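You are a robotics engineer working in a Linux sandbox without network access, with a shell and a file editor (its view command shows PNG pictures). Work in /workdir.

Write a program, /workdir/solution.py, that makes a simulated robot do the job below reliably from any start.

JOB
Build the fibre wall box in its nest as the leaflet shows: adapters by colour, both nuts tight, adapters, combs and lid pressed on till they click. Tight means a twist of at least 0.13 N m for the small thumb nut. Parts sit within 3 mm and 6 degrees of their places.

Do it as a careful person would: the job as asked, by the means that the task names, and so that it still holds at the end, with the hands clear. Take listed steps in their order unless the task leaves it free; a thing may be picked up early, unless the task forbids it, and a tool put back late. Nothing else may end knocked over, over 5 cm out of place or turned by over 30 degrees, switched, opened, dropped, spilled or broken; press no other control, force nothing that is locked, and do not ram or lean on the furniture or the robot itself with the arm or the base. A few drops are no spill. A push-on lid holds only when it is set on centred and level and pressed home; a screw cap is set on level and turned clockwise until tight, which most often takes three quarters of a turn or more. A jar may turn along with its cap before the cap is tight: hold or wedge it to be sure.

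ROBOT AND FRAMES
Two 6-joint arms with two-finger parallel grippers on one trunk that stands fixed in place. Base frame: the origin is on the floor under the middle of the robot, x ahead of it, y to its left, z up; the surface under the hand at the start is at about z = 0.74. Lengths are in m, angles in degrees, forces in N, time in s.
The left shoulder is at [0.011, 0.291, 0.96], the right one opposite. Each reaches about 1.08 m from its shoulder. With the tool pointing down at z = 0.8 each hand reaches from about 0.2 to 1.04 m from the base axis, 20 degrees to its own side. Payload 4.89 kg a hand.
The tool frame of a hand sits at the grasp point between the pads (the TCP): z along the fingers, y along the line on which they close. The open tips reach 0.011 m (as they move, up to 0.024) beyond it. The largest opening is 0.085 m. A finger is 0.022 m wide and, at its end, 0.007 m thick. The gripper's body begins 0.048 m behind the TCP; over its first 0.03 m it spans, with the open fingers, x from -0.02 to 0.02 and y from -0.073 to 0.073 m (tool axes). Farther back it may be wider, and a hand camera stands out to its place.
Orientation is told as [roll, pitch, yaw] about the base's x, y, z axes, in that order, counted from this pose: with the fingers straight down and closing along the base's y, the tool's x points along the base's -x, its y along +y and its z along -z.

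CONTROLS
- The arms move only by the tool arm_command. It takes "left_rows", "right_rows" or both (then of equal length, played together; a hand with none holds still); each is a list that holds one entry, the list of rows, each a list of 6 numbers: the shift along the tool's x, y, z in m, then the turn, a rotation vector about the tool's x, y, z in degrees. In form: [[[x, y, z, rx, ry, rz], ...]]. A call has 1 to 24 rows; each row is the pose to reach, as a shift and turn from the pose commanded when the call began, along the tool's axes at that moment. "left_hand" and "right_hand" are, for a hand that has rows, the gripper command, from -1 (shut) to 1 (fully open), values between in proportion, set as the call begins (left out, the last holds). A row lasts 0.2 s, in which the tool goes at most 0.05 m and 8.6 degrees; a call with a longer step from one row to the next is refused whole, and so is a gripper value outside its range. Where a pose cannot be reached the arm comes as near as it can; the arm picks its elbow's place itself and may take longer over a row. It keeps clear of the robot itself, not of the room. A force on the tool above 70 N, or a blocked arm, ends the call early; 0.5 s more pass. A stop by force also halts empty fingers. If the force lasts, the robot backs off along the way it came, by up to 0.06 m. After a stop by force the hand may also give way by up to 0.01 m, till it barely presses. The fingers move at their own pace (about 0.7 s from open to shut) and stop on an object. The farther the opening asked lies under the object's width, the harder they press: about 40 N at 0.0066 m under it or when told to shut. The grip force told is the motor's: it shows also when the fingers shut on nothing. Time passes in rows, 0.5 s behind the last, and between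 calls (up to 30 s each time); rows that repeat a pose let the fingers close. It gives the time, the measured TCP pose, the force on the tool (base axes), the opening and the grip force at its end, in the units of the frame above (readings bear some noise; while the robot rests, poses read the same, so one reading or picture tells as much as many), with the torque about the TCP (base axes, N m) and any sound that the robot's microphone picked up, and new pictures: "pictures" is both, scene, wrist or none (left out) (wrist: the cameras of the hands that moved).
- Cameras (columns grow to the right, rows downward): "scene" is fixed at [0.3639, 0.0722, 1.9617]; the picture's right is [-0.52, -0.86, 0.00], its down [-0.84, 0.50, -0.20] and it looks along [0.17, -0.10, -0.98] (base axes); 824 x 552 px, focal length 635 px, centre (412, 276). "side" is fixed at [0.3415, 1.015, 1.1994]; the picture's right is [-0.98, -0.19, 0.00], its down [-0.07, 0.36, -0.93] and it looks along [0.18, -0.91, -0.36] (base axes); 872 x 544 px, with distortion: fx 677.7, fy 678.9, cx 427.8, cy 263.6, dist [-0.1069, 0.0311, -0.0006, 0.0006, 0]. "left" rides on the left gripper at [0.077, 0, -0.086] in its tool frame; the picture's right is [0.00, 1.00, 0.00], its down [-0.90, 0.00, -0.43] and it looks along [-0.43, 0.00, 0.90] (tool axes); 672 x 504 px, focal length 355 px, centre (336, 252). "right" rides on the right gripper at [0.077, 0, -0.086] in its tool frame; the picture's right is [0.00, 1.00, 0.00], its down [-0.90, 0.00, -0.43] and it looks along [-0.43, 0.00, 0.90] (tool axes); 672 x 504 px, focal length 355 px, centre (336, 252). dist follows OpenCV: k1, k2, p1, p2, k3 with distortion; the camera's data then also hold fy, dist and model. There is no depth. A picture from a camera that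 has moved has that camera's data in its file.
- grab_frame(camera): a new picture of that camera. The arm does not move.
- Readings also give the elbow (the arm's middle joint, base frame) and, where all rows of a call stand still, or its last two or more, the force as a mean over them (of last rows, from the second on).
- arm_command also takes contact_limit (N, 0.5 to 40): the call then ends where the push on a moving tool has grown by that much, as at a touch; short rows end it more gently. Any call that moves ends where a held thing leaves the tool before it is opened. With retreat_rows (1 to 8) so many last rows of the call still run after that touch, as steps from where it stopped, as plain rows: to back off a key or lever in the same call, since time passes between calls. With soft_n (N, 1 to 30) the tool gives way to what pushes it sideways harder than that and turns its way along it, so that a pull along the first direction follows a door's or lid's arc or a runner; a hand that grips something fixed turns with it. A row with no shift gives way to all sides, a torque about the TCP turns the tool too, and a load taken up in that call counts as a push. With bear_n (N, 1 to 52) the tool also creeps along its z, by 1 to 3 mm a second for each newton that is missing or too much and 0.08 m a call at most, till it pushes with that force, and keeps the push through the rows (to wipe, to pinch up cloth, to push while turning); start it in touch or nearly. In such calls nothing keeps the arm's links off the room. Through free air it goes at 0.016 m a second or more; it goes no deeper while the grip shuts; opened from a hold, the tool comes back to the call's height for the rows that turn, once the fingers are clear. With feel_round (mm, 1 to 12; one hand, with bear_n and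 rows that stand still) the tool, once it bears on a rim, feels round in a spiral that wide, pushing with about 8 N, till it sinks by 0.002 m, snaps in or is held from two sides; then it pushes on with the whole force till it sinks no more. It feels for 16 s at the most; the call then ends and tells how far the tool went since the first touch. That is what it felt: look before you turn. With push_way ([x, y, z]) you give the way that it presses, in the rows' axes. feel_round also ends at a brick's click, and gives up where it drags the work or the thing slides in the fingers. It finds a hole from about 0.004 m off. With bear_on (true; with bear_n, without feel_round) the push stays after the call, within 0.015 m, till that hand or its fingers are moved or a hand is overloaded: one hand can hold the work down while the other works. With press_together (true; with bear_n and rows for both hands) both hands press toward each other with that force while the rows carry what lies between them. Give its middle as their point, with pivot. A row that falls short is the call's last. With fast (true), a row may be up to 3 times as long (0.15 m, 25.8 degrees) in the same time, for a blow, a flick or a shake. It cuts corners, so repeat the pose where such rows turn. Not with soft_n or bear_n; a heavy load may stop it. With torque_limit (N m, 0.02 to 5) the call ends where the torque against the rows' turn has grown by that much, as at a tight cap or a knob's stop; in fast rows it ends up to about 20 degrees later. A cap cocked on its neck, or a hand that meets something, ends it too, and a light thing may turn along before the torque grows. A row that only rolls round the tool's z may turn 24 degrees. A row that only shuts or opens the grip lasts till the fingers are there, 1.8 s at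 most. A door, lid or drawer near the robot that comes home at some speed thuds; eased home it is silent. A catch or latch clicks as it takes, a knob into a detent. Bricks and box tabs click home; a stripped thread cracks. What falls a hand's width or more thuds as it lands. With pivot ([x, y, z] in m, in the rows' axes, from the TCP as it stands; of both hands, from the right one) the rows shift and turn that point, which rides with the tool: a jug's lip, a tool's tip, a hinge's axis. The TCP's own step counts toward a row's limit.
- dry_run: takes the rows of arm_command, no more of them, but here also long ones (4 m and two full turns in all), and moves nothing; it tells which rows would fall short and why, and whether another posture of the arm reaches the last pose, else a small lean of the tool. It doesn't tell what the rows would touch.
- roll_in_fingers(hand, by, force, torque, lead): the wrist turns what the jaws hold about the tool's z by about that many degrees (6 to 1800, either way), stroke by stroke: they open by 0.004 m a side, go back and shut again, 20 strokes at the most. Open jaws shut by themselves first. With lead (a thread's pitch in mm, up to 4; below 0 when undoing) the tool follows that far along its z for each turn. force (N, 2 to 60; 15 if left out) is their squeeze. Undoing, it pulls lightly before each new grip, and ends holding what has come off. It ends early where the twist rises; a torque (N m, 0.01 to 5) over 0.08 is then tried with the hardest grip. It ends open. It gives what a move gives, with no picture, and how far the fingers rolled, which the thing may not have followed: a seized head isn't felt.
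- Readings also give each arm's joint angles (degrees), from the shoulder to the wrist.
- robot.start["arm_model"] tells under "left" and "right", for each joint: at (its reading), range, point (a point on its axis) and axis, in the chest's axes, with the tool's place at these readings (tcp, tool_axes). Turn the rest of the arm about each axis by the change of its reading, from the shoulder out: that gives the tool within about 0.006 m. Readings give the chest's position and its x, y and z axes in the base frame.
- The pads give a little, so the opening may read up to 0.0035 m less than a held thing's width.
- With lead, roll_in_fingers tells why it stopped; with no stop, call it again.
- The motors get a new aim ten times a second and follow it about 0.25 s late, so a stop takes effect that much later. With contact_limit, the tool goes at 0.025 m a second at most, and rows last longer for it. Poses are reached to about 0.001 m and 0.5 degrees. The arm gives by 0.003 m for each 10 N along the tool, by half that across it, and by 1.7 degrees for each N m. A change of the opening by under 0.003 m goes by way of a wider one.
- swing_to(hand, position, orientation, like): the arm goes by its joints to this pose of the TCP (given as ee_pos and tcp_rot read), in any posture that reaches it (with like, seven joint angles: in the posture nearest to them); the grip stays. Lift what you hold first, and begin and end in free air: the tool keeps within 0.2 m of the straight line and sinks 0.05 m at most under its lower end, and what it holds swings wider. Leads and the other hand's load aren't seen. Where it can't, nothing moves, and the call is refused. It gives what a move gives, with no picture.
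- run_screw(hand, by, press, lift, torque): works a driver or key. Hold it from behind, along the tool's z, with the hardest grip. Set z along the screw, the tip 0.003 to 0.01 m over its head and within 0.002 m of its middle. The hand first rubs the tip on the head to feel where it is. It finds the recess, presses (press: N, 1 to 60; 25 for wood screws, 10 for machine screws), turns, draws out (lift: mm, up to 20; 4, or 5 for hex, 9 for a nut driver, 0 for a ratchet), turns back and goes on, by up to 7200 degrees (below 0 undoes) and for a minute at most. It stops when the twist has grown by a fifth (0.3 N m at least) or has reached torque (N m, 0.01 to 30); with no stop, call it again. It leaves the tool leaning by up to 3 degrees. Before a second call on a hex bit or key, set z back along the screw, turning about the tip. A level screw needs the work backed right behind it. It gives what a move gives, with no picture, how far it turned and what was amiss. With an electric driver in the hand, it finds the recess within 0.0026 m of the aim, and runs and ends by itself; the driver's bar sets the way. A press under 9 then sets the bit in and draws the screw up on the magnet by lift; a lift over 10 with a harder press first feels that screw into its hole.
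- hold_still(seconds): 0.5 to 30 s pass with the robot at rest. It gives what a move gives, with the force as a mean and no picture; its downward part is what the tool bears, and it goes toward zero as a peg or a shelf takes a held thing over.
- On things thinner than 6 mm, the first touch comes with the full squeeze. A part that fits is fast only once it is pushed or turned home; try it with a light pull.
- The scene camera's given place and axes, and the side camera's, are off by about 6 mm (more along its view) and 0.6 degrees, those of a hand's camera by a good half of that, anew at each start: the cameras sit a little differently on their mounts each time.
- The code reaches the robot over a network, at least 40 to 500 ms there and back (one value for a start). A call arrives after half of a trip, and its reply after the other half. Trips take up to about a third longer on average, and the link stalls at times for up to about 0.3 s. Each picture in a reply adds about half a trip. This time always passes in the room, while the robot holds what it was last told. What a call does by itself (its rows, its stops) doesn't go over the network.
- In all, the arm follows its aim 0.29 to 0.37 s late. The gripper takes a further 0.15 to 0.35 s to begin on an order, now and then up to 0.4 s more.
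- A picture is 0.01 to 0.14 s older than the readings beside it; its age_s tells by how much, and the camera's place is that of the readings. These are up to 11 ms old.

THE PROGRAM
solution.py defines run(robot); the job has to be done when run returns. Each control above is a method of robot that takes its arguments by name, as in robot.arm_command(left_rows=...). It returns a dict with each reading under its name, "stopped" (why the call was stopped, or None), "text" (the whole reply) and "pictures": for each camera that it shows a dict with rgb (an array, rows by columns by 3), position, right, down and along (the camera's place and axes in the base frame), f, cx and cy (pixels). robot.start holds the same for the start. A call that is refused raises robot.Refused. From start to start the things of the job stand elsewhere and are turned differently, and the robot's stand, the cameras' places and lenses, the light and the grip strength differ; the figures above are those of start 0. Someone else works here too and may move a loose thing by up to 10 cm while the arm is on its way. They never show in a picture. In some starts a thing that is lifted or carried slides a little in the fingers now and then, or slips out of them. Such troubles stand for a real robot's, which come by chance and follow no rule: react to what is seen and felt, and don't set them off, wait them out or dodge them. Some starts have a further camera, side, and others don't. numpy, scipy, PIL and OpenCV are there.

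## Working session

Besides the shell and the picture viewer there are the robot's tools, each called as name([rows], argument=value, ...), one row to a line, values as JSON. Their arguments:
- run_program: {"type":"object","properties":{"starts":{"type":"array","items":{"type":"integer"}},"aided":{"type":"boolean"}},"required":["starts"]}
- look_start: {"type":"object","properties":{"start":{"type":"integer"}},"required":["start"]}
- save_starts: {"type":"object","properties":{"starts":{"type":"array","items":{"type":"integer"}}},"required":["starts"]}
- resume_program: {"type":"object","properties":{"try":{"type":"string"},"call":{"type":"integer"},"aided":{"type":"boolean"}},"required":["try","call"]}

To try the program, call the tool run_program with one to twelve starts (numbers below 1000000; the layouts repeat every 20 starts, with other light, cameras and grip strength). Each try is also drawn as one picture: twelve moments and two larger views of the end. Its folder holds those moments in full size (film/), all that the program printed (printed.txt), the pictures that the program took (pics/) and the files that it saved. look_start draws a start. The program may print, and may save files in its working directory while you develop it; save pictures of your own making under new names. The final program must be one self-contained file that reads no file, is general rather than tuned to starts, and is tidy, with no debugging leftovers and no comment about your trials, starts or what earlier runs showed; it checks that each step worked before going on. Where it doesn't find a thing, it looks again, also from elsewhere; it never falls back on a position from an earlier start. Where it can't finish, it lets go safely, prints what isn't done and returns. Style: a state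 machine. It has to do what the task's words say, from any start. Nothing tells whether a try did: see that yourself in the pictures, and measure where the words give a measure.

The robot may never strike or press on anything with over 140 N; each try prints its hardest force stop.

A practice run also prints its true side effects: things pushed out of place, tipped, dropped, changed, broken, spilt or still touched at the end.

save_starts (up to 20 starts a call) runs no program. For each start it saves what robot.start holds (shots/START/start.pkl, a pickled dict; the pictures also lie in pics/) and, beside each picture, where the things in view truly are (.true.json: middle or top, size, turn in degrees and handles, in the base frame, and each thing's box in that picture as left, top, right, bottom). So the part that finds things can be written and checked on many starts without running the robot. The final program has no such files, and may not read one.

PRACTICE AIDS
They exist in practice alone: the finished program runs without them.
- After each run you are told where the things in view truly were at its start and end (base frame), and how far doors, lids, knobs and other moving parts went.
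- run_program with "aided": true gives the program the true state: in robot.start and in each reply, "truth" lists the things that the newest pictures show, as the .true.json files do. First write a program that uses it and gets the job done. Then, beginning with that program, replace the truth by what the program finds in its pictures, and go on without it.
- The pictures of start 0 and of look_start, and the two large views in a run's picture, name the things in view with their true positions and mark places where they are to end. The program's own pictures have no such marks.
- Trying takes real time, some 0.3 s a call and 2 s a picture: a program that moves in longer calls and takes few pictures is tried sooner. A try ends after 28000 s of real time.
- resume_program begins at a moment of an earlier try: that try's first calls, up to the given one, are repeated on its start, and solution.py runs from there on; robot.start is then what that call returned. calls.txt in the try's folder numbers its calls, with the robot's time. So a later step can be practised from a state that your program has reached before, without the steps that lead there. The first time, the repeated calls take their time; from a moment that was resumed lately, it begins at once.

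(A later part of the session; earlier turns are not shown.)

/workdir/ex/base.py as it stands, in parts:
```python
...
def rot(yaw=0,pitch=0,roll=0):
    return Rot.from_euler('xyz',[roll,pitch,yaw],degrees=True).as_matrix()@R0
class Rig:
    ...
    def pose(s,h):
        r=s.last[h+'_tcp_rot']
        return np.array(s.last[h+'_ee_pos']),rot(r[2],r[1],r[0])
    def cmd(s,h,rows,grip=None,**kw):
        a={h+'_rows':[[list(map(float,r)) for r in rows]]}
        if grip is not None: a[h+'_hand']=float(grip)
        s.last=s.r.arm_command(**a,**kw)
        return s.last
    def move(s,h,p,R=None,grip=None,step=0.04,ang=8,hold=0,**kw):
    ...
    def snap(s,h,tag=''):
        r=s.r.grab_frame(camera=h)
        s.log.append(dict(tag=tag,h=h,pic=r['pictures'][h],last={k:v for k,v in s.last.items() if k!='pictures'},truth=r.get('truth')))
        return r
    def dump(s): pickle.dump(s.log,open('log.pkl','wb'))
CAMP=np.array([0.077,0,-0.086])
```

View /workdir/v/a.png

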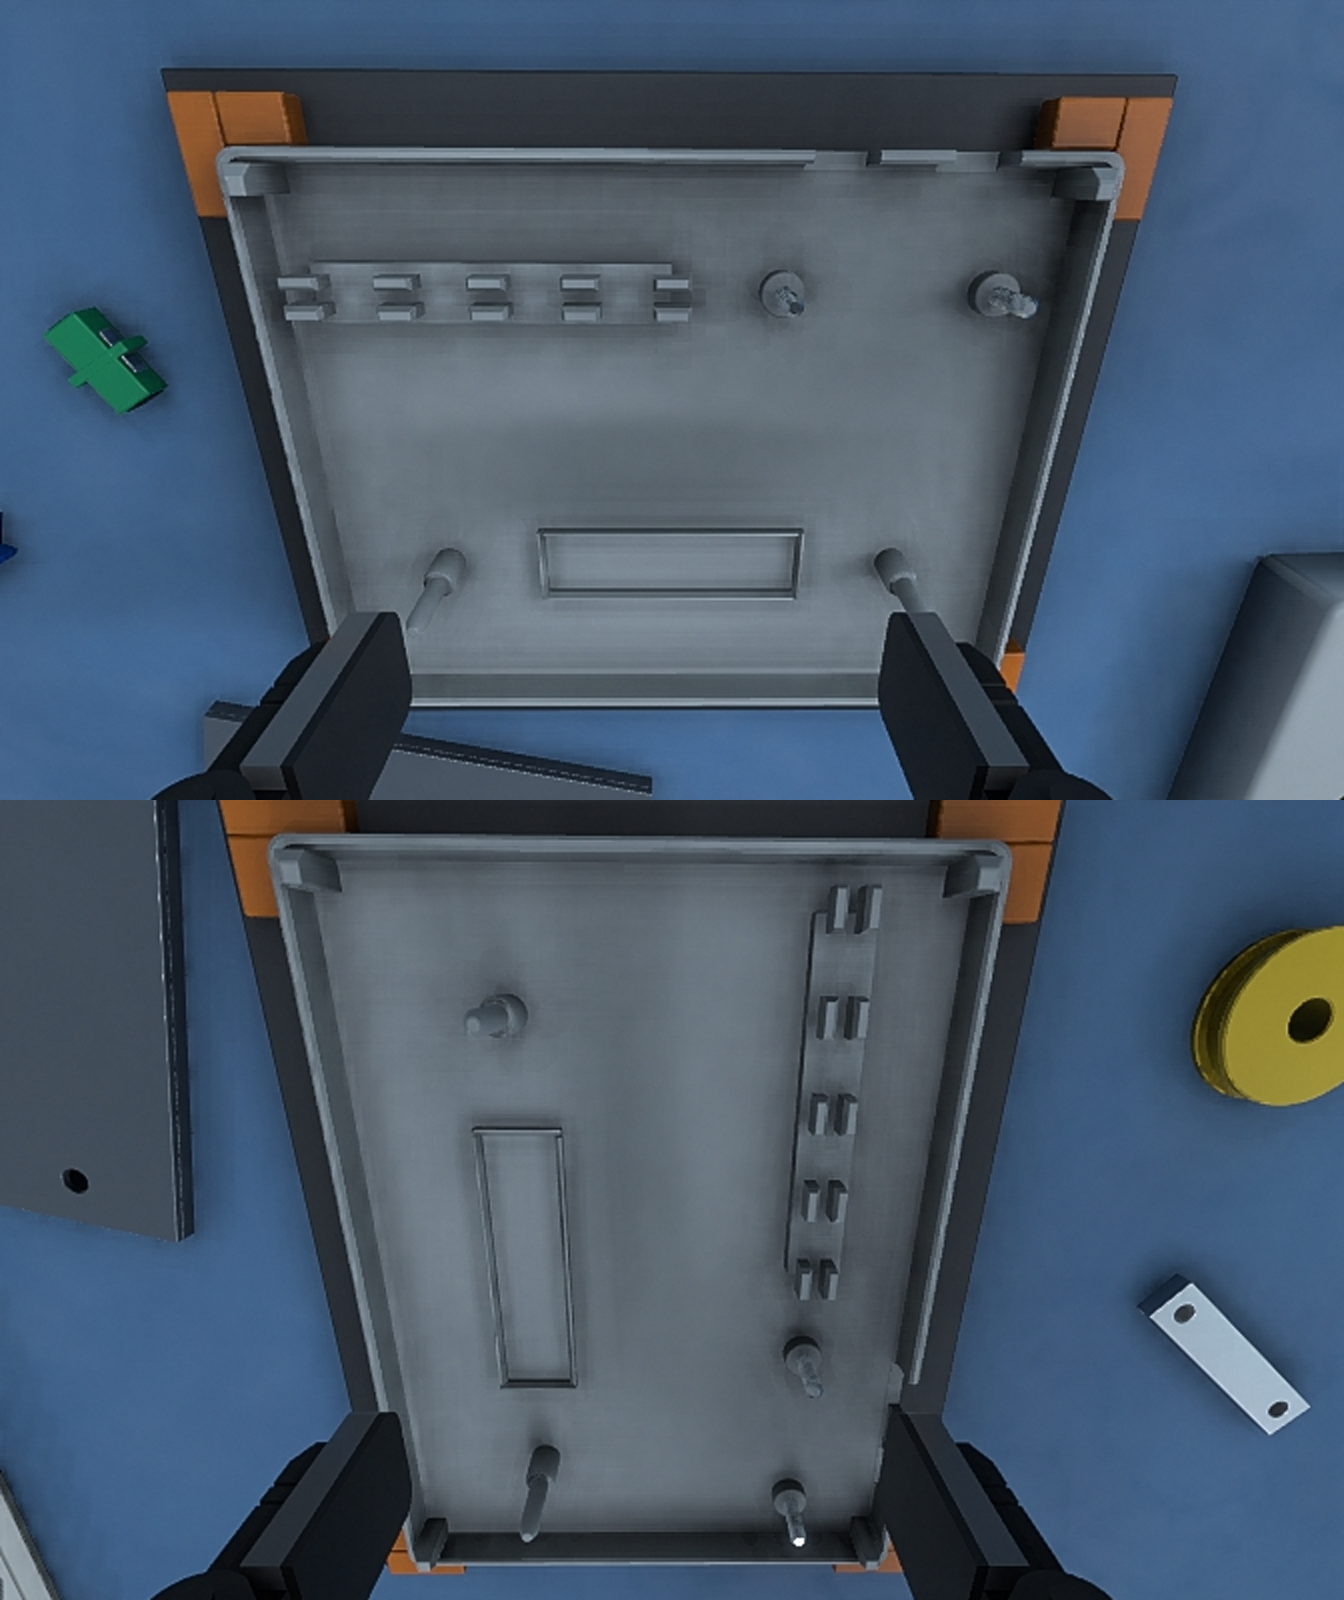

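View /workdir/v/b.png

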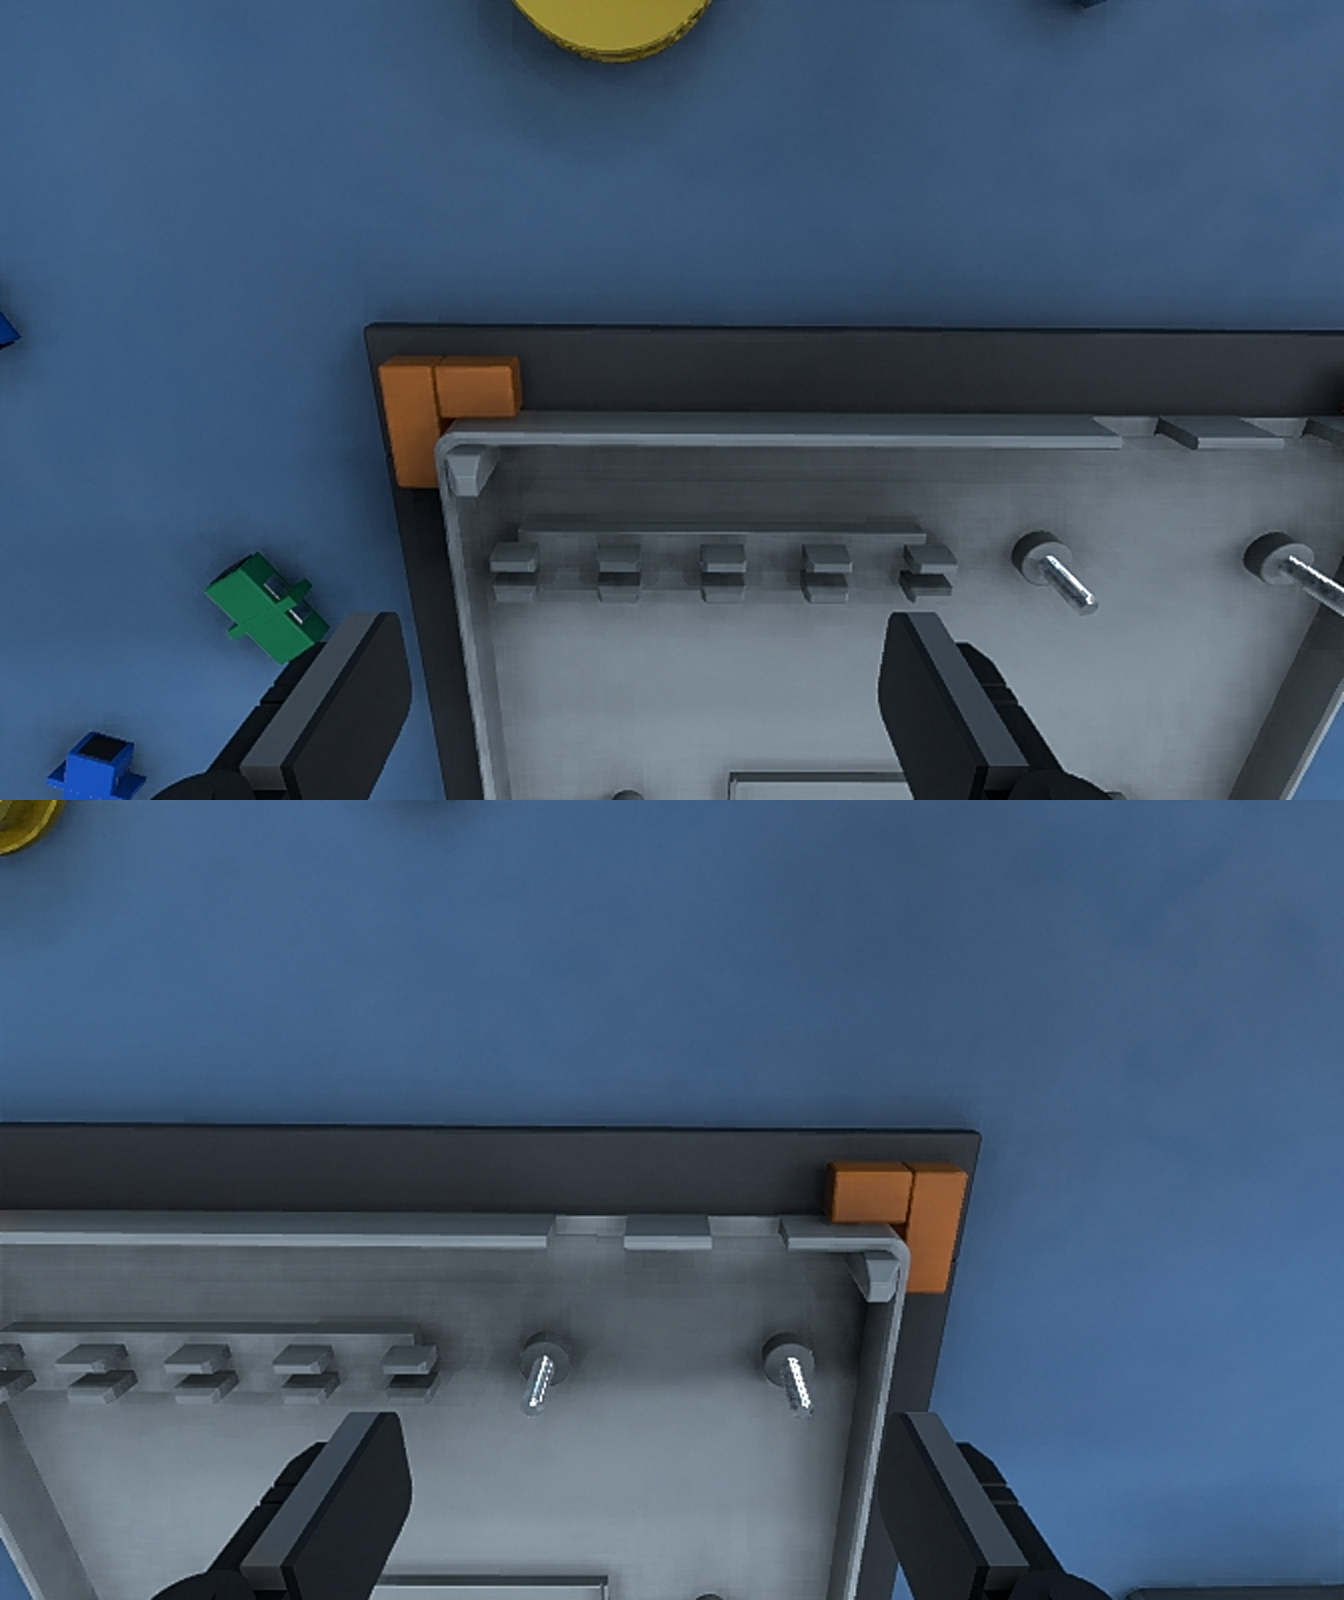

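```bash
cd /workdir
cat > ortho.py <<'E'
import pickle,numpy as np,cv2,json,glob
def proj(p,X):
    d=X-p['position']; z=d@p['along']; x=d@p['right']/z; y=d@p['down']/z
    if 'dist' in p:
        k1,k2,p1,p2,k3=p['dist']; r2=x*x+y*y; c=1+k1*r2+k2*r2*r2
        x,y=x*c+2*p1*x*y+p2*(r2+2*x*x), y*c+p1*(r2+2*y*y)+2*p2*x*y
    return np.stack([p['cx']+p['f']*x,p['cy']+p.get('fy',p['f'])*y],-1)
def ortho(p,z=.745,x0=.2,x1=1.3,y0=-.85,y1=.8,res=.004):
    xs=np.arange(x1,x0,-res); ys=np.arange(y1,y0,-res)
    X=np.stack(np.broadcast_arrays(xs[:,None],ys[None,:],z),-1)
    uv=proj(p,X).astype(np.float32)
    return cv2.remap(p['rgb'],uv[...,0],uv[...,1],cv2.INTER_LINEAR)
if __name__=='__main__':
    ims=[]
    for i in range(20):
        d=pickle.load(open(f'shots/{i}/start.pkl','rb'))
        im=ortho(d['pictures']['scene'],.74)
        for y in (-.6,-.7,0): im[:,int((.8-y)/.004)]=(255,0,0)
        for x in (.5,1.0): im[int((1.3-x)/.004)]=(255,0,0)
        cv2.putText(im,str(i),(5,20),0,.7,(255,255,0),2)
        ims.append(im)
    cv2.imwrite('v/a.png',np.vstack([np.hstack(ims[i:i+4]) for i in range(0,20,4)])[...,::-1])
E
python3 ortho.py
cat > ex/e2.py <<'E'
def run(robot):
    g=Rig(robot)
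    np.set_printoptions(precision=4,suppress=True)
    h='left'
    T=np.array([0.52,0.25,0.80])
    g.move(h,T,rot(0),hold=2)
    print('err',(g.pose(h)[0]-T)*1000,g.last[h+'_tcp_rot'])
    for k in range(3):
        g.move(h,T,rot(0),hold=1); print('corr',(g.pose(h)[0]-T)*1000,g.last[h+'_tcp_rot'],g.last['t'])
    for k in range(2):
        g.cmd(h,[[0]*6]*2); print('still',(g.pose(h)[0]-T)*1000,g.last[h+'_tcp_rot'],g.last['t'])
    for k in range(6):
        g.cmd(h,[[0,0.0003,0,0,0,0]]*1); print('y+.3',(g.pose(h)[0]-T)*1000,g.last[h+'_tcp_rot'],g.last['t'])
    for k in range(6):
        g.cmd(h,[[0,-0.0003,0,0,0,0]]*1); print('y-.3',(g.pose(h)[0]-T)*1000,g.last[h+'_tcp_rot'],g.last['t'])
    for k in range(3):
        g.cmd(h,[[0,0,0.008,0,0,0]]*1); print('down 8',(g.pose(h)[0]-T)*1000,g.last[h+'_tcp_rot'],g.last['t'])
    for k in range(3):
        g.cmd(h,[[0,0,-0.008,0,0,0]]*1); print('up 8',(g.pose(h)[0]-T)*1000,g.last[h+'_tcp_rot'],g.last['t'])
    for gr in (1,0.6,0.3,0,-0.3,-0.6,-0.8,-1):
        g.move(h,[0.52,0.25,0.772],rot(0),grip=gr,hold=4)
        g.snap(h,'grip')
        r=g.cmd(h,[[0,0,0.002*(i+1),0,0,0] for i in range(14)],contact_limit=4)
        print(gr,r[h+'_grip_width'],r[h+'_ee_pos'],r[h+'_wrist_force'],r[h+'_grip_force'],r['stopped'])
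        r=g.cmd(h,[[0]*6]*3)
        print('    ',r[h+'_ee_pos'],r[h+'_wrist_force'])
        g.move(h,[0.52,0.25,0.772],rot(0))
    print(r['text'])
    g.move(h,[0.52,0.25,0.86],rot(0),grip=1)
    def view(h,tgt,dist,yaw,pitch,tag):
        R=rot(yaw,pitch)
        dirn=R@np.array([-.17,0,.985])
        p=np.array(tgt)-dirn*dist-R@CAMP
        r=g.move(h,p,R,hold=2)
        if r['stopped']: print(tag,r['stopped'])
        g.snap(h,tag)
    for yaw,pitch in ((0,0),(60,-25),(-60,-25)): view(h,[.644,.393,.746],.16,yaw,pitch,'nut')
    g.move(h,[0.7,0.35,0.9],rot(0))
    for yaw,pitch in ((0,10),(70,-10),(-70,0),(0,-35)): view(h,[.795,.371,.77],.24,yaw,pitch,'lid')
    g.move(h,[0.65,0.1,0.9],rot(0))
    for yaw,pitch,d in ((0,-40,.22),(50,-35,.22),(100,-35,.22),(140,-20,.22),(-50,-35,.22),(-100,-35,.22),(-150,-20,.22),(-90,15,.2),(0,15,.2)): view(h,[.645,.04,.755],d,yaw,pitch,'box')
    for yaw,pitch in ((-30,0),(50,-30),(-60,-30)): view(h,[.46,.03,.746],.17,yaw,pitch,'bar')
    g.move(h,[0.5,0.35,0.95],rot(0))
    h='right'
    g.move(h,[0.55,-0.2,0.9],rot(0))
    for yaw,pitch in ((0,0),(-16,-35),(74,-35),(74,0),(-90,-20)): view(h,[.535,-.23,.746],.16,yaw,pitch,'grom')
    for yaw,pitch in ((-41,0),(49,-30),(-41,-35)): view(h,[.443,-.185,.746],.16,yaw,pitch,'comb')
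    for yaw,pitch in ((0,0),(0,-35),(-70,-10),(70,-25)): view(h,[.878,-.335,.746],.17,yaw,pitch,'cas')
    for yaw,pitch in ((0,0),(-70,-25)): view(h,[.725,-.373,.746],.16,yaw,pitch,'split')
    g.move(h,[0.7,-0.15,0.88],rot(0))
    for yaw,pitch in ((0,0),(0,-30),(70,-10),(-70,-10)): view(h,[.796,-.051,.746],.18,yaw,pitch,'cover')
    for yaw,pitch in ((-90,0),(0,0),(90,0),(30,-30)): view(h,[.645,.04,.755],.2,yaw,pitch,'box')
    g.dump()
E
cat ex/base.py ex/e2.py > solution.py
```

```text
(no output)
```

run_program(starts=[0])

```text
start 0: the program ran to its end; ended at 219 s after 152 calls; force stops 0; side effects: none; picture: runs/003_start0/film.png
truly, at the start (base frame, m): cable grommet middle [0.388, -0.058, 0.747], turned 78.0 degrees; cable grommet middle [0.535, -0.247, 0.747], turned -106.0 degrees; fibre spool middle [0.472, -0.027, 0.747], turned 103.0 degrees; fibre spool middle [0.534, -0.411, 0.747], turned 31.0 degrees; splitter module middle [0.725, -0.373, 0.746], turned 86.0 degrees; cable clamp bar middle [0.451, 0.081, 0.744], turned 140.0 degrees; white splice cassette middle [0.878, -0.335, 0.744], turned -95.0 degrees; cassette cover middle [0.796, -0.051, 0.744], turned -104.0 degrees; blue adapter middle [0.68, -0.187, 0.745], turned -114.0 degrees; blue adapter middle [0.538, -0.173, 0.745], turned 112.0 degrees; green adapter middle [0.531, -0.324, 0.745], turned 179.0 degrees; green adapter middle [0.618, -0.121, 0.745], turned -59.0 degrees; small thumb nut middle [0.644, 0.393, 0.746], turned -126.0 degrees; small thumb nut middle [0.418, 0.411, 0.746], turned 50.0 degrees; splice comb middle [0.443, -0.185, 0.745], turned -41.0 degrees; splice comb middle [0.602, -0.362, 0.745], turned -165.0 degrees
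truly, at the end (base frame, m): cable grommet middle [0.388, -0.058, 0.747], turned 78.0 degrees; cable grommet middle [0.535, -0.247, 0.747], turned -106.0 degrees; fibre spool middle [0.472, -0.027, 0.747], turned 103.0 degrees; fibre spool middle [0.534, -0.411, 0.747], turned 31.0 degrees; splitter module middle [0.725, -0.373, 0.746], turned 86.0 degrees; cable clamp bar middle [0.451, 0.081, 0.744], turned 140.0 degrees; white splice cassette middle [0.878, -0.335, 0.744], turned -95.0 degrees; cassette cover middle [0.796, -0.051, 0.744], turned -104.0 degrees; blue adapter middle [0.68, -0.187, 0.745], turned -114.0 degrees; blue adapter middle [0.538, -0.173, 0.745], turned 112.0 degrees; green adapter middle [0.531, -0.324, 0.745], turned 179.0 degrees; green adapter middle [0.618, -0.121, 0.745], turned -59.0 degrees; small thumb nut middle [0.644, 0.393, 0.746], turned -126.0 degrees; small thumb nut middle [0.418, 0.411, 0.746], turned 50.0 degrees; splice comb middle [0.443, -0.185, 0.745], turned -41.0 degrees; splice comb middle [0.602, -0.362, 0.745], turned -165.0 degrees
anded pose now lies on the row's line, as far along as the tool got
     [0.52, 0.25, 0.7567] [0.8, -0.7, 0.6]
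0.3 0.0552 [0.52, 0.2501, 0.7599] [0.6, 0.4, 0.3] 0.1 stopped in row 8 (left hand): the force on the tool changed by as much as was asked; the commanded pose now lies on the row's line, as far along as the tool got
     [0.52, 0.2501, 0.7599] [-0.3, -0.9, 1.2]
0 0.0423 [0.5197, 0.249, 0.762] [1.1, 0.3, 1.3] 0.0 stopped in row 8 (left hand): the force on the tool changed by as much as was asked; the commanded pose now lies on the row's line, as far along as the tool got
     [0.5196, 0.249, 0.762] [1.0, 0.2, 1.0]
-0.3 0.0294 [0.5204, 0.2503, 0.7637] [0.8, 0.2, 1.1] 0.1 stopped in row 7 (left hand): the force on the tool changed by as much as was asked; the commanded pose now lies on the row's line, as far along as the tool got
     [0.5204, 0.2503, 0.7637] [0.3, -0.4, 0.3]
-0.6 0.017 [0.5197, 0.2495, 0.7643] [0.6, 0.6, 0.2] 0.1 stopped in row 6 (left hand): the force on the tool changed by as much as was asked; the commanded pose now lies on the row's line, as far along as the tool got
     [0.5197, 0.2495, 0.7643] [-0.3, -1.0, -0.3]
-0.8 0.009 [0.52, 0.2501, 0.7642] [0.3, -0.3, -0.9] 0.0 stopped in row 7 (left hand): the force on the tool changed by as much as was asked; the commanded pose now lies on the row's line, as far along as the tool got
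     [0.52, 0.2501, 0.7642] [0.2, 0.1, -1.1]
-1 0.0001 [0.5208, 0.2506, 0.7638] [0.4, 1.5, 1.2] 32.1 stopped in row 7 (left hand): the force on the tool changed by as much as was asked; the commanded pose now lies on the row's line, as far along as the tool got
     [0.5207, 0.2506, 0.7638] [0.2, 0.1, -0.7]
t: 77.3
left_ee_pos: [0.5207, 0.2506, 0.7638]
left_tcp_rot: [-0.1, -0.1, 0.0]
left_wrist_force: [0.2, 0.1, -0.7]
left_mean force: [0.09, 0.04, 0.3]
left_torque: [-0.02, -0.01, 0.02]
left_grip_width: 0.0001
left_grip_force: 32.4
left_joint angles: [4.3, 24.7, 0.0, 125.6, 150.4, 89.9, 4.3]
left_elbow: [0.2353, 0.3996, 1.3432]
right_ee_pos: [0.5346, -0.337, 1.055]
right_tcp_rot: [0.0, 0.0, 0.0]
right_wrist_force: [0.3, 0.6, -0.3]
right_mean force: [0.12, -0.12, 0.0]
right_torque: [-0.03, 0.0, -0.02]
right_grip_width: 0.0852
right_grip_force: 0.0
right_joint angles: [-6.2, -2.6, 0.0, 105.5, 102.9, 90.0, -6.2]
right_elbow: [0.0435, -0.4098, 1.3862]
left joints allow a turn about the tool's z of: [180.0, -170.0]
chest position: [-0.0, 0.0, 0.96]
chest axes: [[1.0, 0.0, 0.0], [0.0, 1.0, 0.0], [0.0, 0.0, 1.0]]
```

```bash
cd /workdir; cut -c1-200 runs/003_start0/printed.txt | head -60
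```

```text
err [0.1 0.4 0. ] [0.0, 0.0, 0.0]
corr [0.1 0.4 0.1] [0.0, 0.0, 0.0] 4.2
corr [-0.6 -0.2  0.4] [0.0, 0.0, 0.0] 5.3
corr [ 0.3 -0.2 -0.7] [0.0, 0.0, 0.0] 6.5
still [ 0.3 -0.3 -0.7] [0.0, 0.0, 0.0] 7.6
still [ 0.3 -0.3 -0.7] [0.0, 0.0, 0.0] 8.8
y+.3 [ 0.3 -0.3 -0.7] [0.0, 0.0, 0.0] 9.7
y+.3 [ 0.9  0.7 -0.5] [0.0, 0.0, 0.0] 10.7
y+.3 [ 0.9  0.7 -0.5] [0.0, 0.0, 0.0] 11.7
y+.3 [ 0.1  1.2 -0.7] [0.0, 0.0, 0.0] 12.6
y+.3 [ 0.1  1.2 -0.8] [0.0, 0.0, 0.0] 13.6
y+.3 [ 0.5  1.8 -0.5] [0.0, 0.0, 0.0] 14.5
y-.3 [ 0.5  1.8 -0.5] [0.0, 0.0, 0.0] 15.5
y-.3 [ 0.1  1.1 -0.7] [0.0, 0.0, 0.0] 16.5
y-.3 [ 0.9  0.5 -0.5] [0.0, 0.0, 0.0] 17.5
y-.3 [ 0.9  0.5 -0.4] [0.0, 0.0, 0.0] 18.5
y-.3 [ 0.9  0.5 -0.4] [0.0, 0.0, 0.0] 19.4
y-.3 [ 0.4 -0.6 -0.5] [0.0, 0.0, 0.0] 20.4
down 8 [ 0.7 -0.4 -7.5] [0.0, 0.0, 0.0] 21.4
down 8 [  0.7  -0.6 -16. ] [0.0, 0.0, 0.0] 22.3
down 8 [  0.6  -0.4 -24.6] [0.0, 0.0, 0.0] 23.4
up 8 [  0.3  -0.3 -16.1] [0.0, 0.0, 0.0] 24.3
up 8 [ 0.3 -0.4 -8.1] [0.0, 0.0, 0.0] 25.3
up 8 [ 0.3 -0.2 -0.5] [0.0, 0.0, 0.0] 26.2
1 0.0852 [0.5201, 0.2499, 0.7508] [0.0, 0.5, 1.0] 0.1 stopped in row 13 (left hand): the force on the tool changed by as much as was asked; the commanded pose now lies on the row's line, as far along 
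     [0.5201, 0.2499, 0.7508] [0.5, 0.1, -0.6]
0.6 0.0686 [0.52, 0.25, 0.7567] [0.3, 0.1, 0.5] 0.1 stopped in row 10 (left hand): the force on the tool changed by as much as was asked; the commanded pose now lies on the row's line, as far along as
     [0.52, 0.25, 0.7567] [0.8, -0.7, 0.6]
0.3 0.0552 [0.52, 0.2501, 0.7599] [0.6, 0.4, 0.3] 0.1 stopped in row 8 (left hand): the force on the tool changed by as much as was asked; the commanded pose now lies on the row's line, as far along a
     [0.52, 0.2501, 0.7599] [-0.3, -0.9, 1.2]
0 0.0423 [0.5197, 0.249, 0.762] [1.1, 0.3, 1.3] 0.0 stopped in row 8 (left hand): the force on the tool changed by as much as was asked; the commanded pose now lies on the row's line, as far along as 
     [0.5196, 0.249, 0.762] [1.0, 0.2, 1.0]
-0.3 0.0294 [0.5204, 0.2503, 0.7637] [0.8, 0.2, 1.1] 0.1 stopped in row 7 (left hand): the force on the tool changed by as much as was asked; the commanded pose now lies on the row's line, as far alon
     [0.5204, 0.2503, 0.7637] [0.3, -0.4, 0.3]
-0.6 0.017 [0.5197, 0.2495, 0.7643] [0.6, 0.6, 0.2] 0.1 stopped in row 6 (left hand): the force on the tool changed by as much as was asked; the commanded pose now lies on the row's line, as far along
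     [0.5197, 0.2495, 0.7643] [-0.3, -1.0, -0.3]
-0.8 0.009 [0.52, 0.2501, 0.7642] [0.3, -0.3, -0.9] 0.0 stopped in row 7 (left hand): the force on the tool changed by as much as was asked; the commanded pose now lies on the row's line, as far along
     [0.52, 0.2501, 0.7642] [0.2, 0.1, -1.1]
-1 0.0001 [0.5208, 0.2506, 0.7638] [0.4, 1.5, 1.2] 32.1 stopped in row 7 (left hand): the force on the tool changed by as much as was asked; the commanded pose now lies on the row's line, as far along
     [0.5207, 0.2506, 0.7638] [0.2, 0.1, -0.7]
t: 77.3
left_ee_pos: [0.5207, 0.2506, 0.7638]
left_tcp_rot: [-0.1, -0.1, 0.0]
left_wrist_force: [0.2, 0.1, -0.7]
left_mean force: [0.09, 0.04, 0.3]
left_torque: [-0.02, -0.01, 0.02]
left_grip_width: 0.0001
left_grip_force: 32.4
left_joint angles: [4.3, 24.7, 0.0, 125.6, 150.4, 89.9, 4.3]
left_elbow: [0.2353, 0.3996, 1.3432]
right_ee_pos: [0.5346, -0.337, 1.055]
right_tcp_rot: [0.0, 0.0, 0.0]
right_wrist_force: [0.3, 0.6, -0.3]
right_mean force: [0.12, -0.12, 0.0]
right_torque: [-0.03, 0.0, -0.02]
right_grip_width: 0.0852
right_grip_force: 0.0
right_joint angles: [-6.2, -2.6, 0.0, 105.5, 102.9, 90.0, -6.2]
right_elbow: [0.0435, -0.4098, 1.3862]
left joints allow a turn about the tool's z of: [180.0, -170.0]
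```

View /workdir/v/a.png

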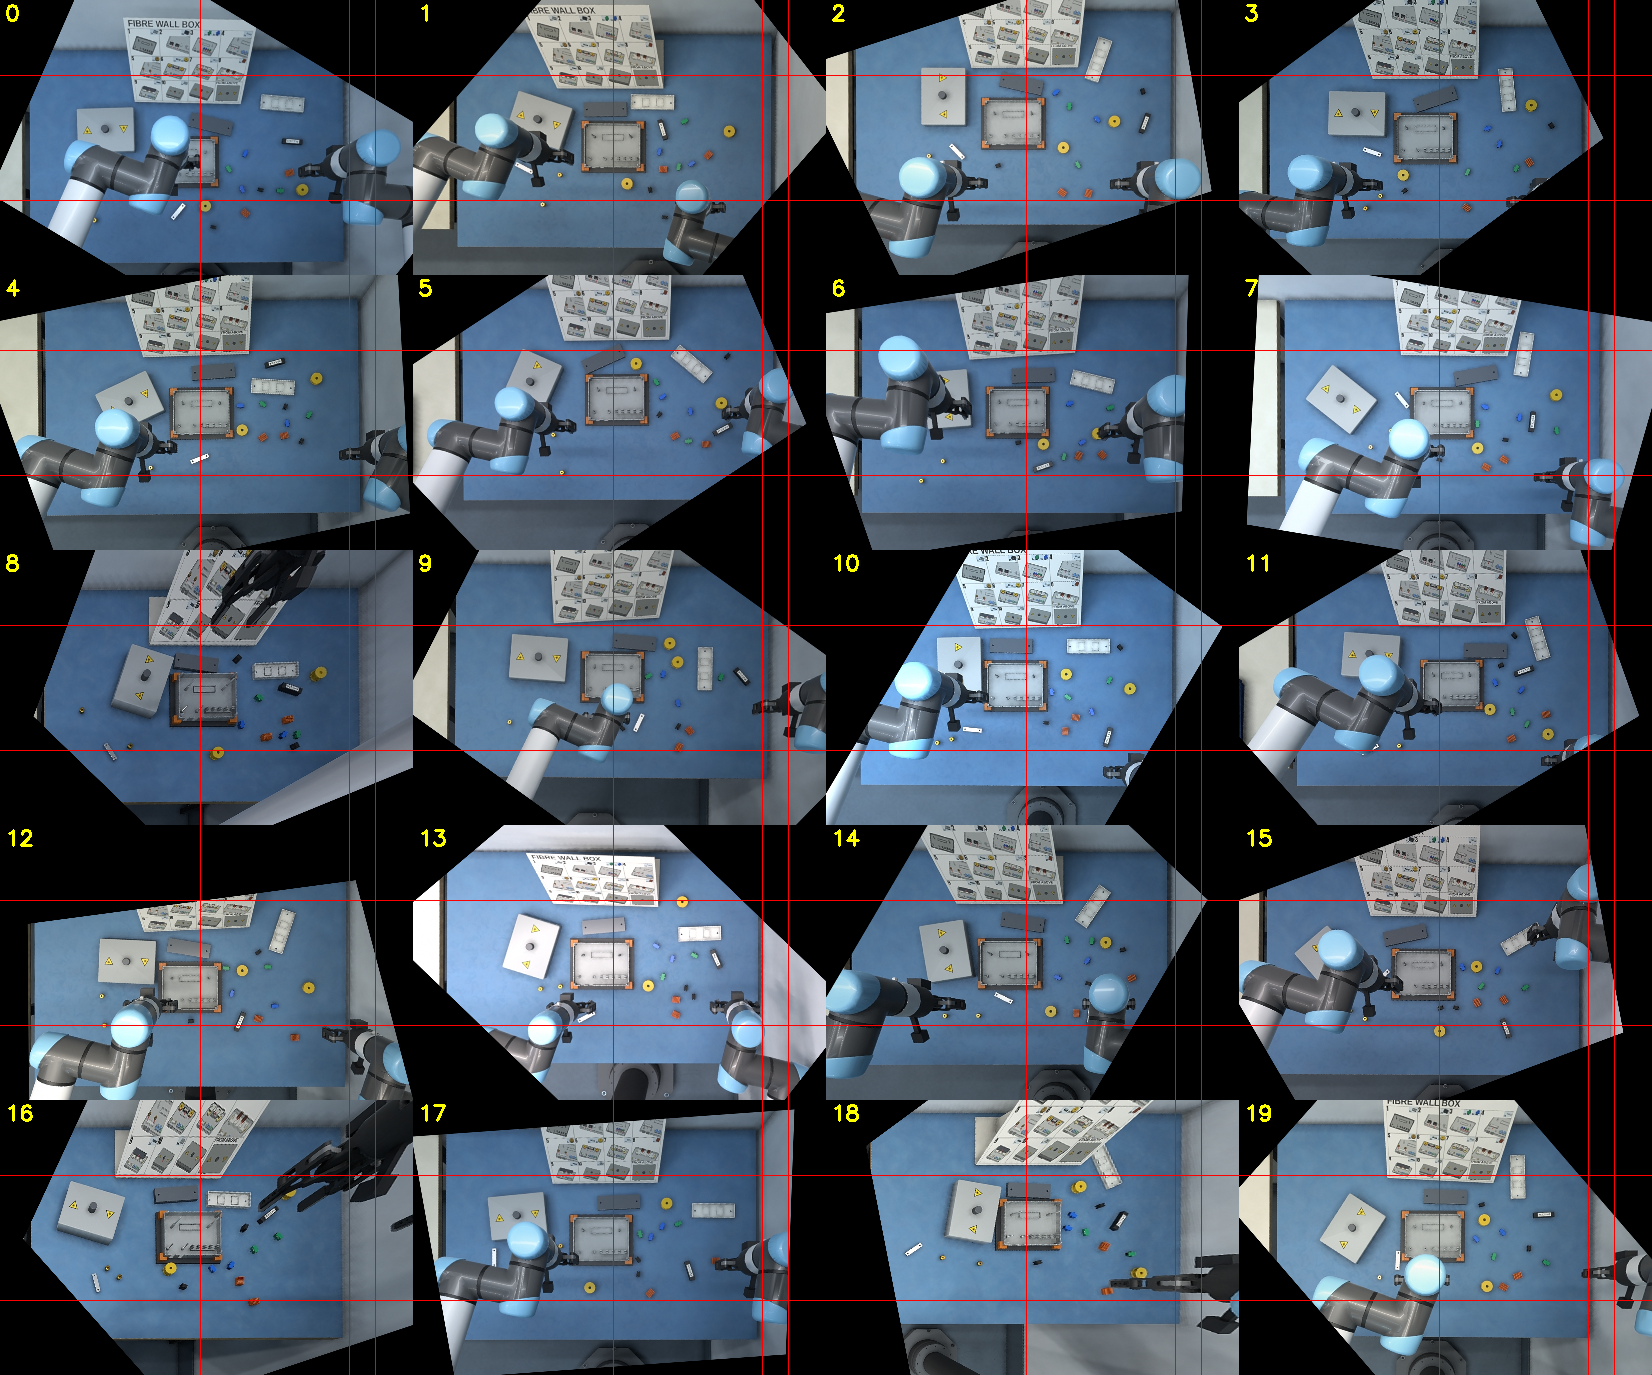

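```bash
cd /workdir; python3 -c "
import pickle,numpy as np,cv2
np.set_printoptions(precision=3,suppress=True,linewidth=200)
L=pickle.load(open('runs/003_start0/log.pkl','rb'))
print([(i,l['tag']) for i,l in enumerate(L)])
G=[l for l in L if l['tag']=='grip']
from ortho import proj
def rect(p):
    xs=np.arange(.44,.53,.0003); ys=np.arange(.14,.36,.0003)
    X=np.stack(np.broadcast_arrays(xs[:,None],ys[None,:],.74),-1)
    uv=proj(p,X).astype(np.float32)
    g=cv2.remap(p['rgb'].astype(np.float32).sum(2),uv[...,0],uv[...,1],cv2.INTER_LINEAR,borderMode=cv2.BORDER_REPLICATE)
    return (cv2.GaussianBlur(g,(0,0),2)-cv2.GaussianBlur(g,(0,0),12))[20:200]
r0=rect(G[0]['pic'])
for l in G:
    p=l['pic']; r=rect(p)
    W=np.eye(2,3,dtype=np.float32)
    cc,W=cv2.findTransformECC(r0,r,W,cv2.MOTION_TRANSLATION)
    print(np.array(l['last']['left_ee_pos'])*1000,l['last']['left_tcp_rot'],(p['position']-G[0]['pic']['position'])*1000,p['along'].round(5),cc,W[::-1,2]*.3)
print(repr(p['position'][0]))
ims=[l['pic']['rgb'][...,::-1] for l in G]
cv2.imwrite('v/a.png',np.vstack([np.hstack([ims[0],ims[3]]),np.hstack([ims[5],ims[7]])]))
"
```

```text
[(0, 'grip'), (1, 'grip'), (2, 'grip'), (3, 'grip'), (4, 'grip'), (5, 'grip'), (6, 'grip'), (7, 'grip'), (8, 'nut'), (9, 'nut'), (10, 'nut'), (11, 'lid'), (12, 'lid'), (13, 'lid'), (14, 'lid'), (15, 'box'), (16, 'box'), (17, 'box'), (18, 'box'), (19, 'box'), (20, 'box'), (21, 'box'), (22, 'box'), (23, 'box'), (24, 'bar'), (25, 'bar'), (26, 'bar'), (27, 'grom'), (28, 'grom'), (29, 'grom'), (30, 'grom'), (31, 'grom'), (32, 'comb'), (33, 'comb'), (34, 'comb'), (35, 'cas'), (36, 'cas'), (37, 'cas'), (38, 'cas'), (39, 'split'), (40, 'split'), (41, 'cover'), (42, 'cover'), (43, 'cover'), (44, 'cover'), (45, 'box'), (46, 'box'), (47, 'box'), (48, 'box')]
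[519.9 250.  772.2] [0.0, 0.0, 0.0] [0. 0. 0.] [ 0.43   0.001 -0.903] 0.9999999734500881 [0. 0.]
[520.  250.4 771.6] [0.0, 0.0, 0.0] [ 0.   0.  -0.5] [ 0.431  0.001 -0.902] 0.8858167793477901 [0.313 0.083]
[520.4 249.9 771.7] [0.0, 0.0, 0.0] [ 0.4 -0.2 -0.4] [ 0.431  0.001 -0.902] 0.8008228116826904 [ 0.692 -0.009]
[520.4 249.3 772.8] [0.0, -0.1, 0.0] [ 0.7 -0.8  0.7] [ 0.431  0.001 -0.902] 0.741870984944637 [ 1.003 -0.244]
[519.8 249.9 772.3] [0.0, 0.0, 0.0] [-0.1 -0.5  0.2] [ 0.431  0.001 -0.902] 0.7040933196405016 [ 0.458 -0.326]
[519.6 249.3 771.9] [0.2, 0.3, 0.0] [ 0.3 -1.4  0. ] [ 0.426  0.004 -0.905] 0.5854355120928599 [ 0.655 -0.494]
[519.7 250.  772.8] [0.2, 0.3, 0.0] [ 0.5 -0.5  1.2] [ 0.425  0.004 -0.905] 0.5474031211545253 [ 0.755 -0.284]
[519.9 250.  772. ] [-0.1, -0.1, 0.0] [-0.2 -0.2 -0.2] [ 0.432  0.    -0.902] 0.5426090637454822 [ 1.    -0.217]
np.float64(0.4429)
```

View /workdir/v/a.png

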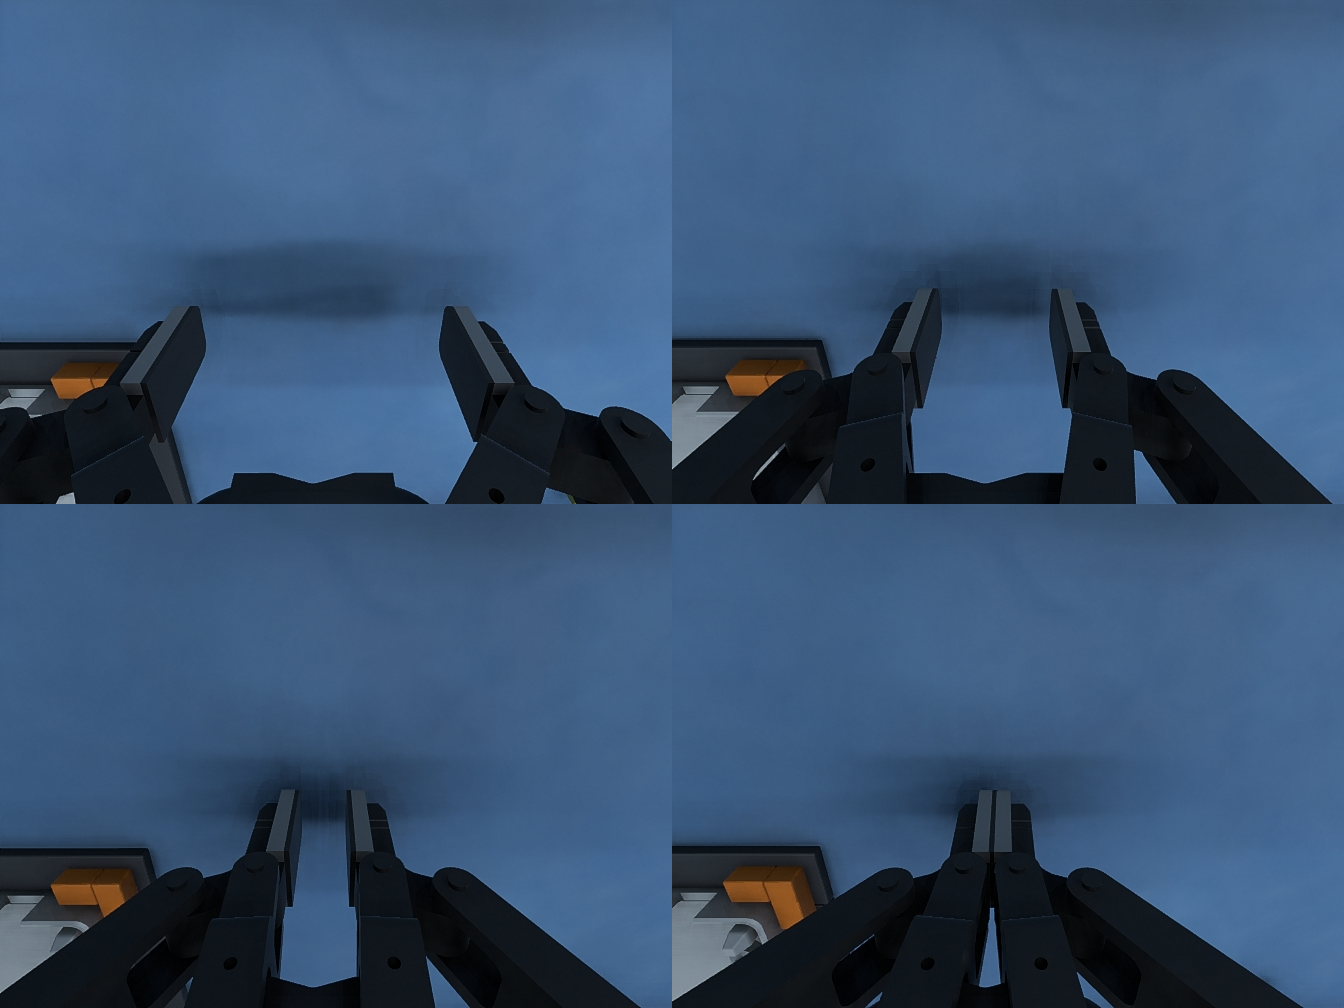

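```bash
cd /workdir; python3 -c "
import pickle,numpy as np,cv2
np.set_printoptions(precision=2,suppress=True,linewidth=200)
L=pickle.load(open('runs/003_start0/log.pkl','rb'))
G=[l for l in L if l['tag']=='grip']
from ortho import proj
p=G[7]['pic']; r=p['along']+(70-336)/355.3*p['right']+(372-252)/355.3*p['down']; X=p['position']+r*(.755-p['position'][2])/r[2]; print(X*1000)
t=p['rgb'][338:392,30:95].astype(np.float32).sum(2)
for l in G:
    q=l['pic']; W=np.array([[1,0,30],[0,1,338]],np.float32)
    cc,W=cv2.findTransformECC(t,q['rgb'].astype(np.float32).sum(2),W,cv2.MOTION_TRANSLATION)
    print(round(cc,3),W[:,2]-[30,338],proj(q,X)-proj(p,X),q['age_s'])
"
```

```text
[543.28 147.53 755.  ]
0.978 [-0.75  0.53] [-1.06  0.03] 0.047
0.849 [-0.79  0.76] [-1.79  0.88] 0.022
0.745 [-2.89 -0.06] [-1.34 -0.24] 0.033
0.993 [ 2.05 -2.41] [ 2.1  -3.16] 0.028
0.998 [ 0.78 -0.09] [ 1.09 -0.56] 0.051
0.988 [-0.36  2.95] [0.36 2.19] 0.024
0.995 [-0.29  0.82] [-0.1  -0.24] 0.037
0.999 [-0.06  0.01] [0. 0.] 0.033
```

```bash
cd /workdir
cat > crops.py <<'E'
import pickle,numpy as np,cv2
from ortho import proj
L=pickle.load(open('runs/003_start0/log.pkl','rb'))
def crop(i,X,half,size=330):
    p=L[i]['pic']; X=np.array(X); uv=proj(p,X); s=half*p['f']/((X-p['position'])@p['along'])
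    k=size/2/s
    M=np.array([[k,0,size/2-k*uv[0]],[0,k,size/2-k*uv[1]]])
    im=cv2.warpAffine(p['rgb'],M,(size,size),flags=cv2.INTER_CUBIC)
    return (255*np.clip(im/200.,0,1)**.6).astype(np.uint8)[...,::-1]
if __name__=='__main__':
    rows=[[crop(i,[.535,-.247,.747],.022) for i in (27,28,29,30,31)],
    [crop(i,[.538,-.173,.745],.024) for i in (27,28,29,30)]+[crop(27,[.531,-.324,.745],.024)],
    [crop(i,[.443,-.185,.745],.028) for i in (32,33,34)]+[crop(i,[.472,-.027,.747],.032) for i in (24,25)],
    [crop(i,[.644,.393,.746],.02) for i in (8,9)]+[crop(i,[.451,.081,.744],.045) for i in (24,25)]+[crop(40,[.725,-.373,.746],.05)]]
    cv2.imwrite('v/a.png',np.vstack([np.hstack(r) for r in rows]))
    cv2.imwrite('v/b.png',np.vstack([np.hstack([crop(i,[.878,-.335,.744],.1,800)[220:580] for i in (35,36)]),np.hstack([crop(i,[.796,-.051,.744],.1,800)[200:600] for i in (41,42)]),np.hstack([crop(i,[.795,.371,.76],.15,800)[130:720] for i in (11,14)])]))
E
python3 crops.py
```

```text
(no output)
```

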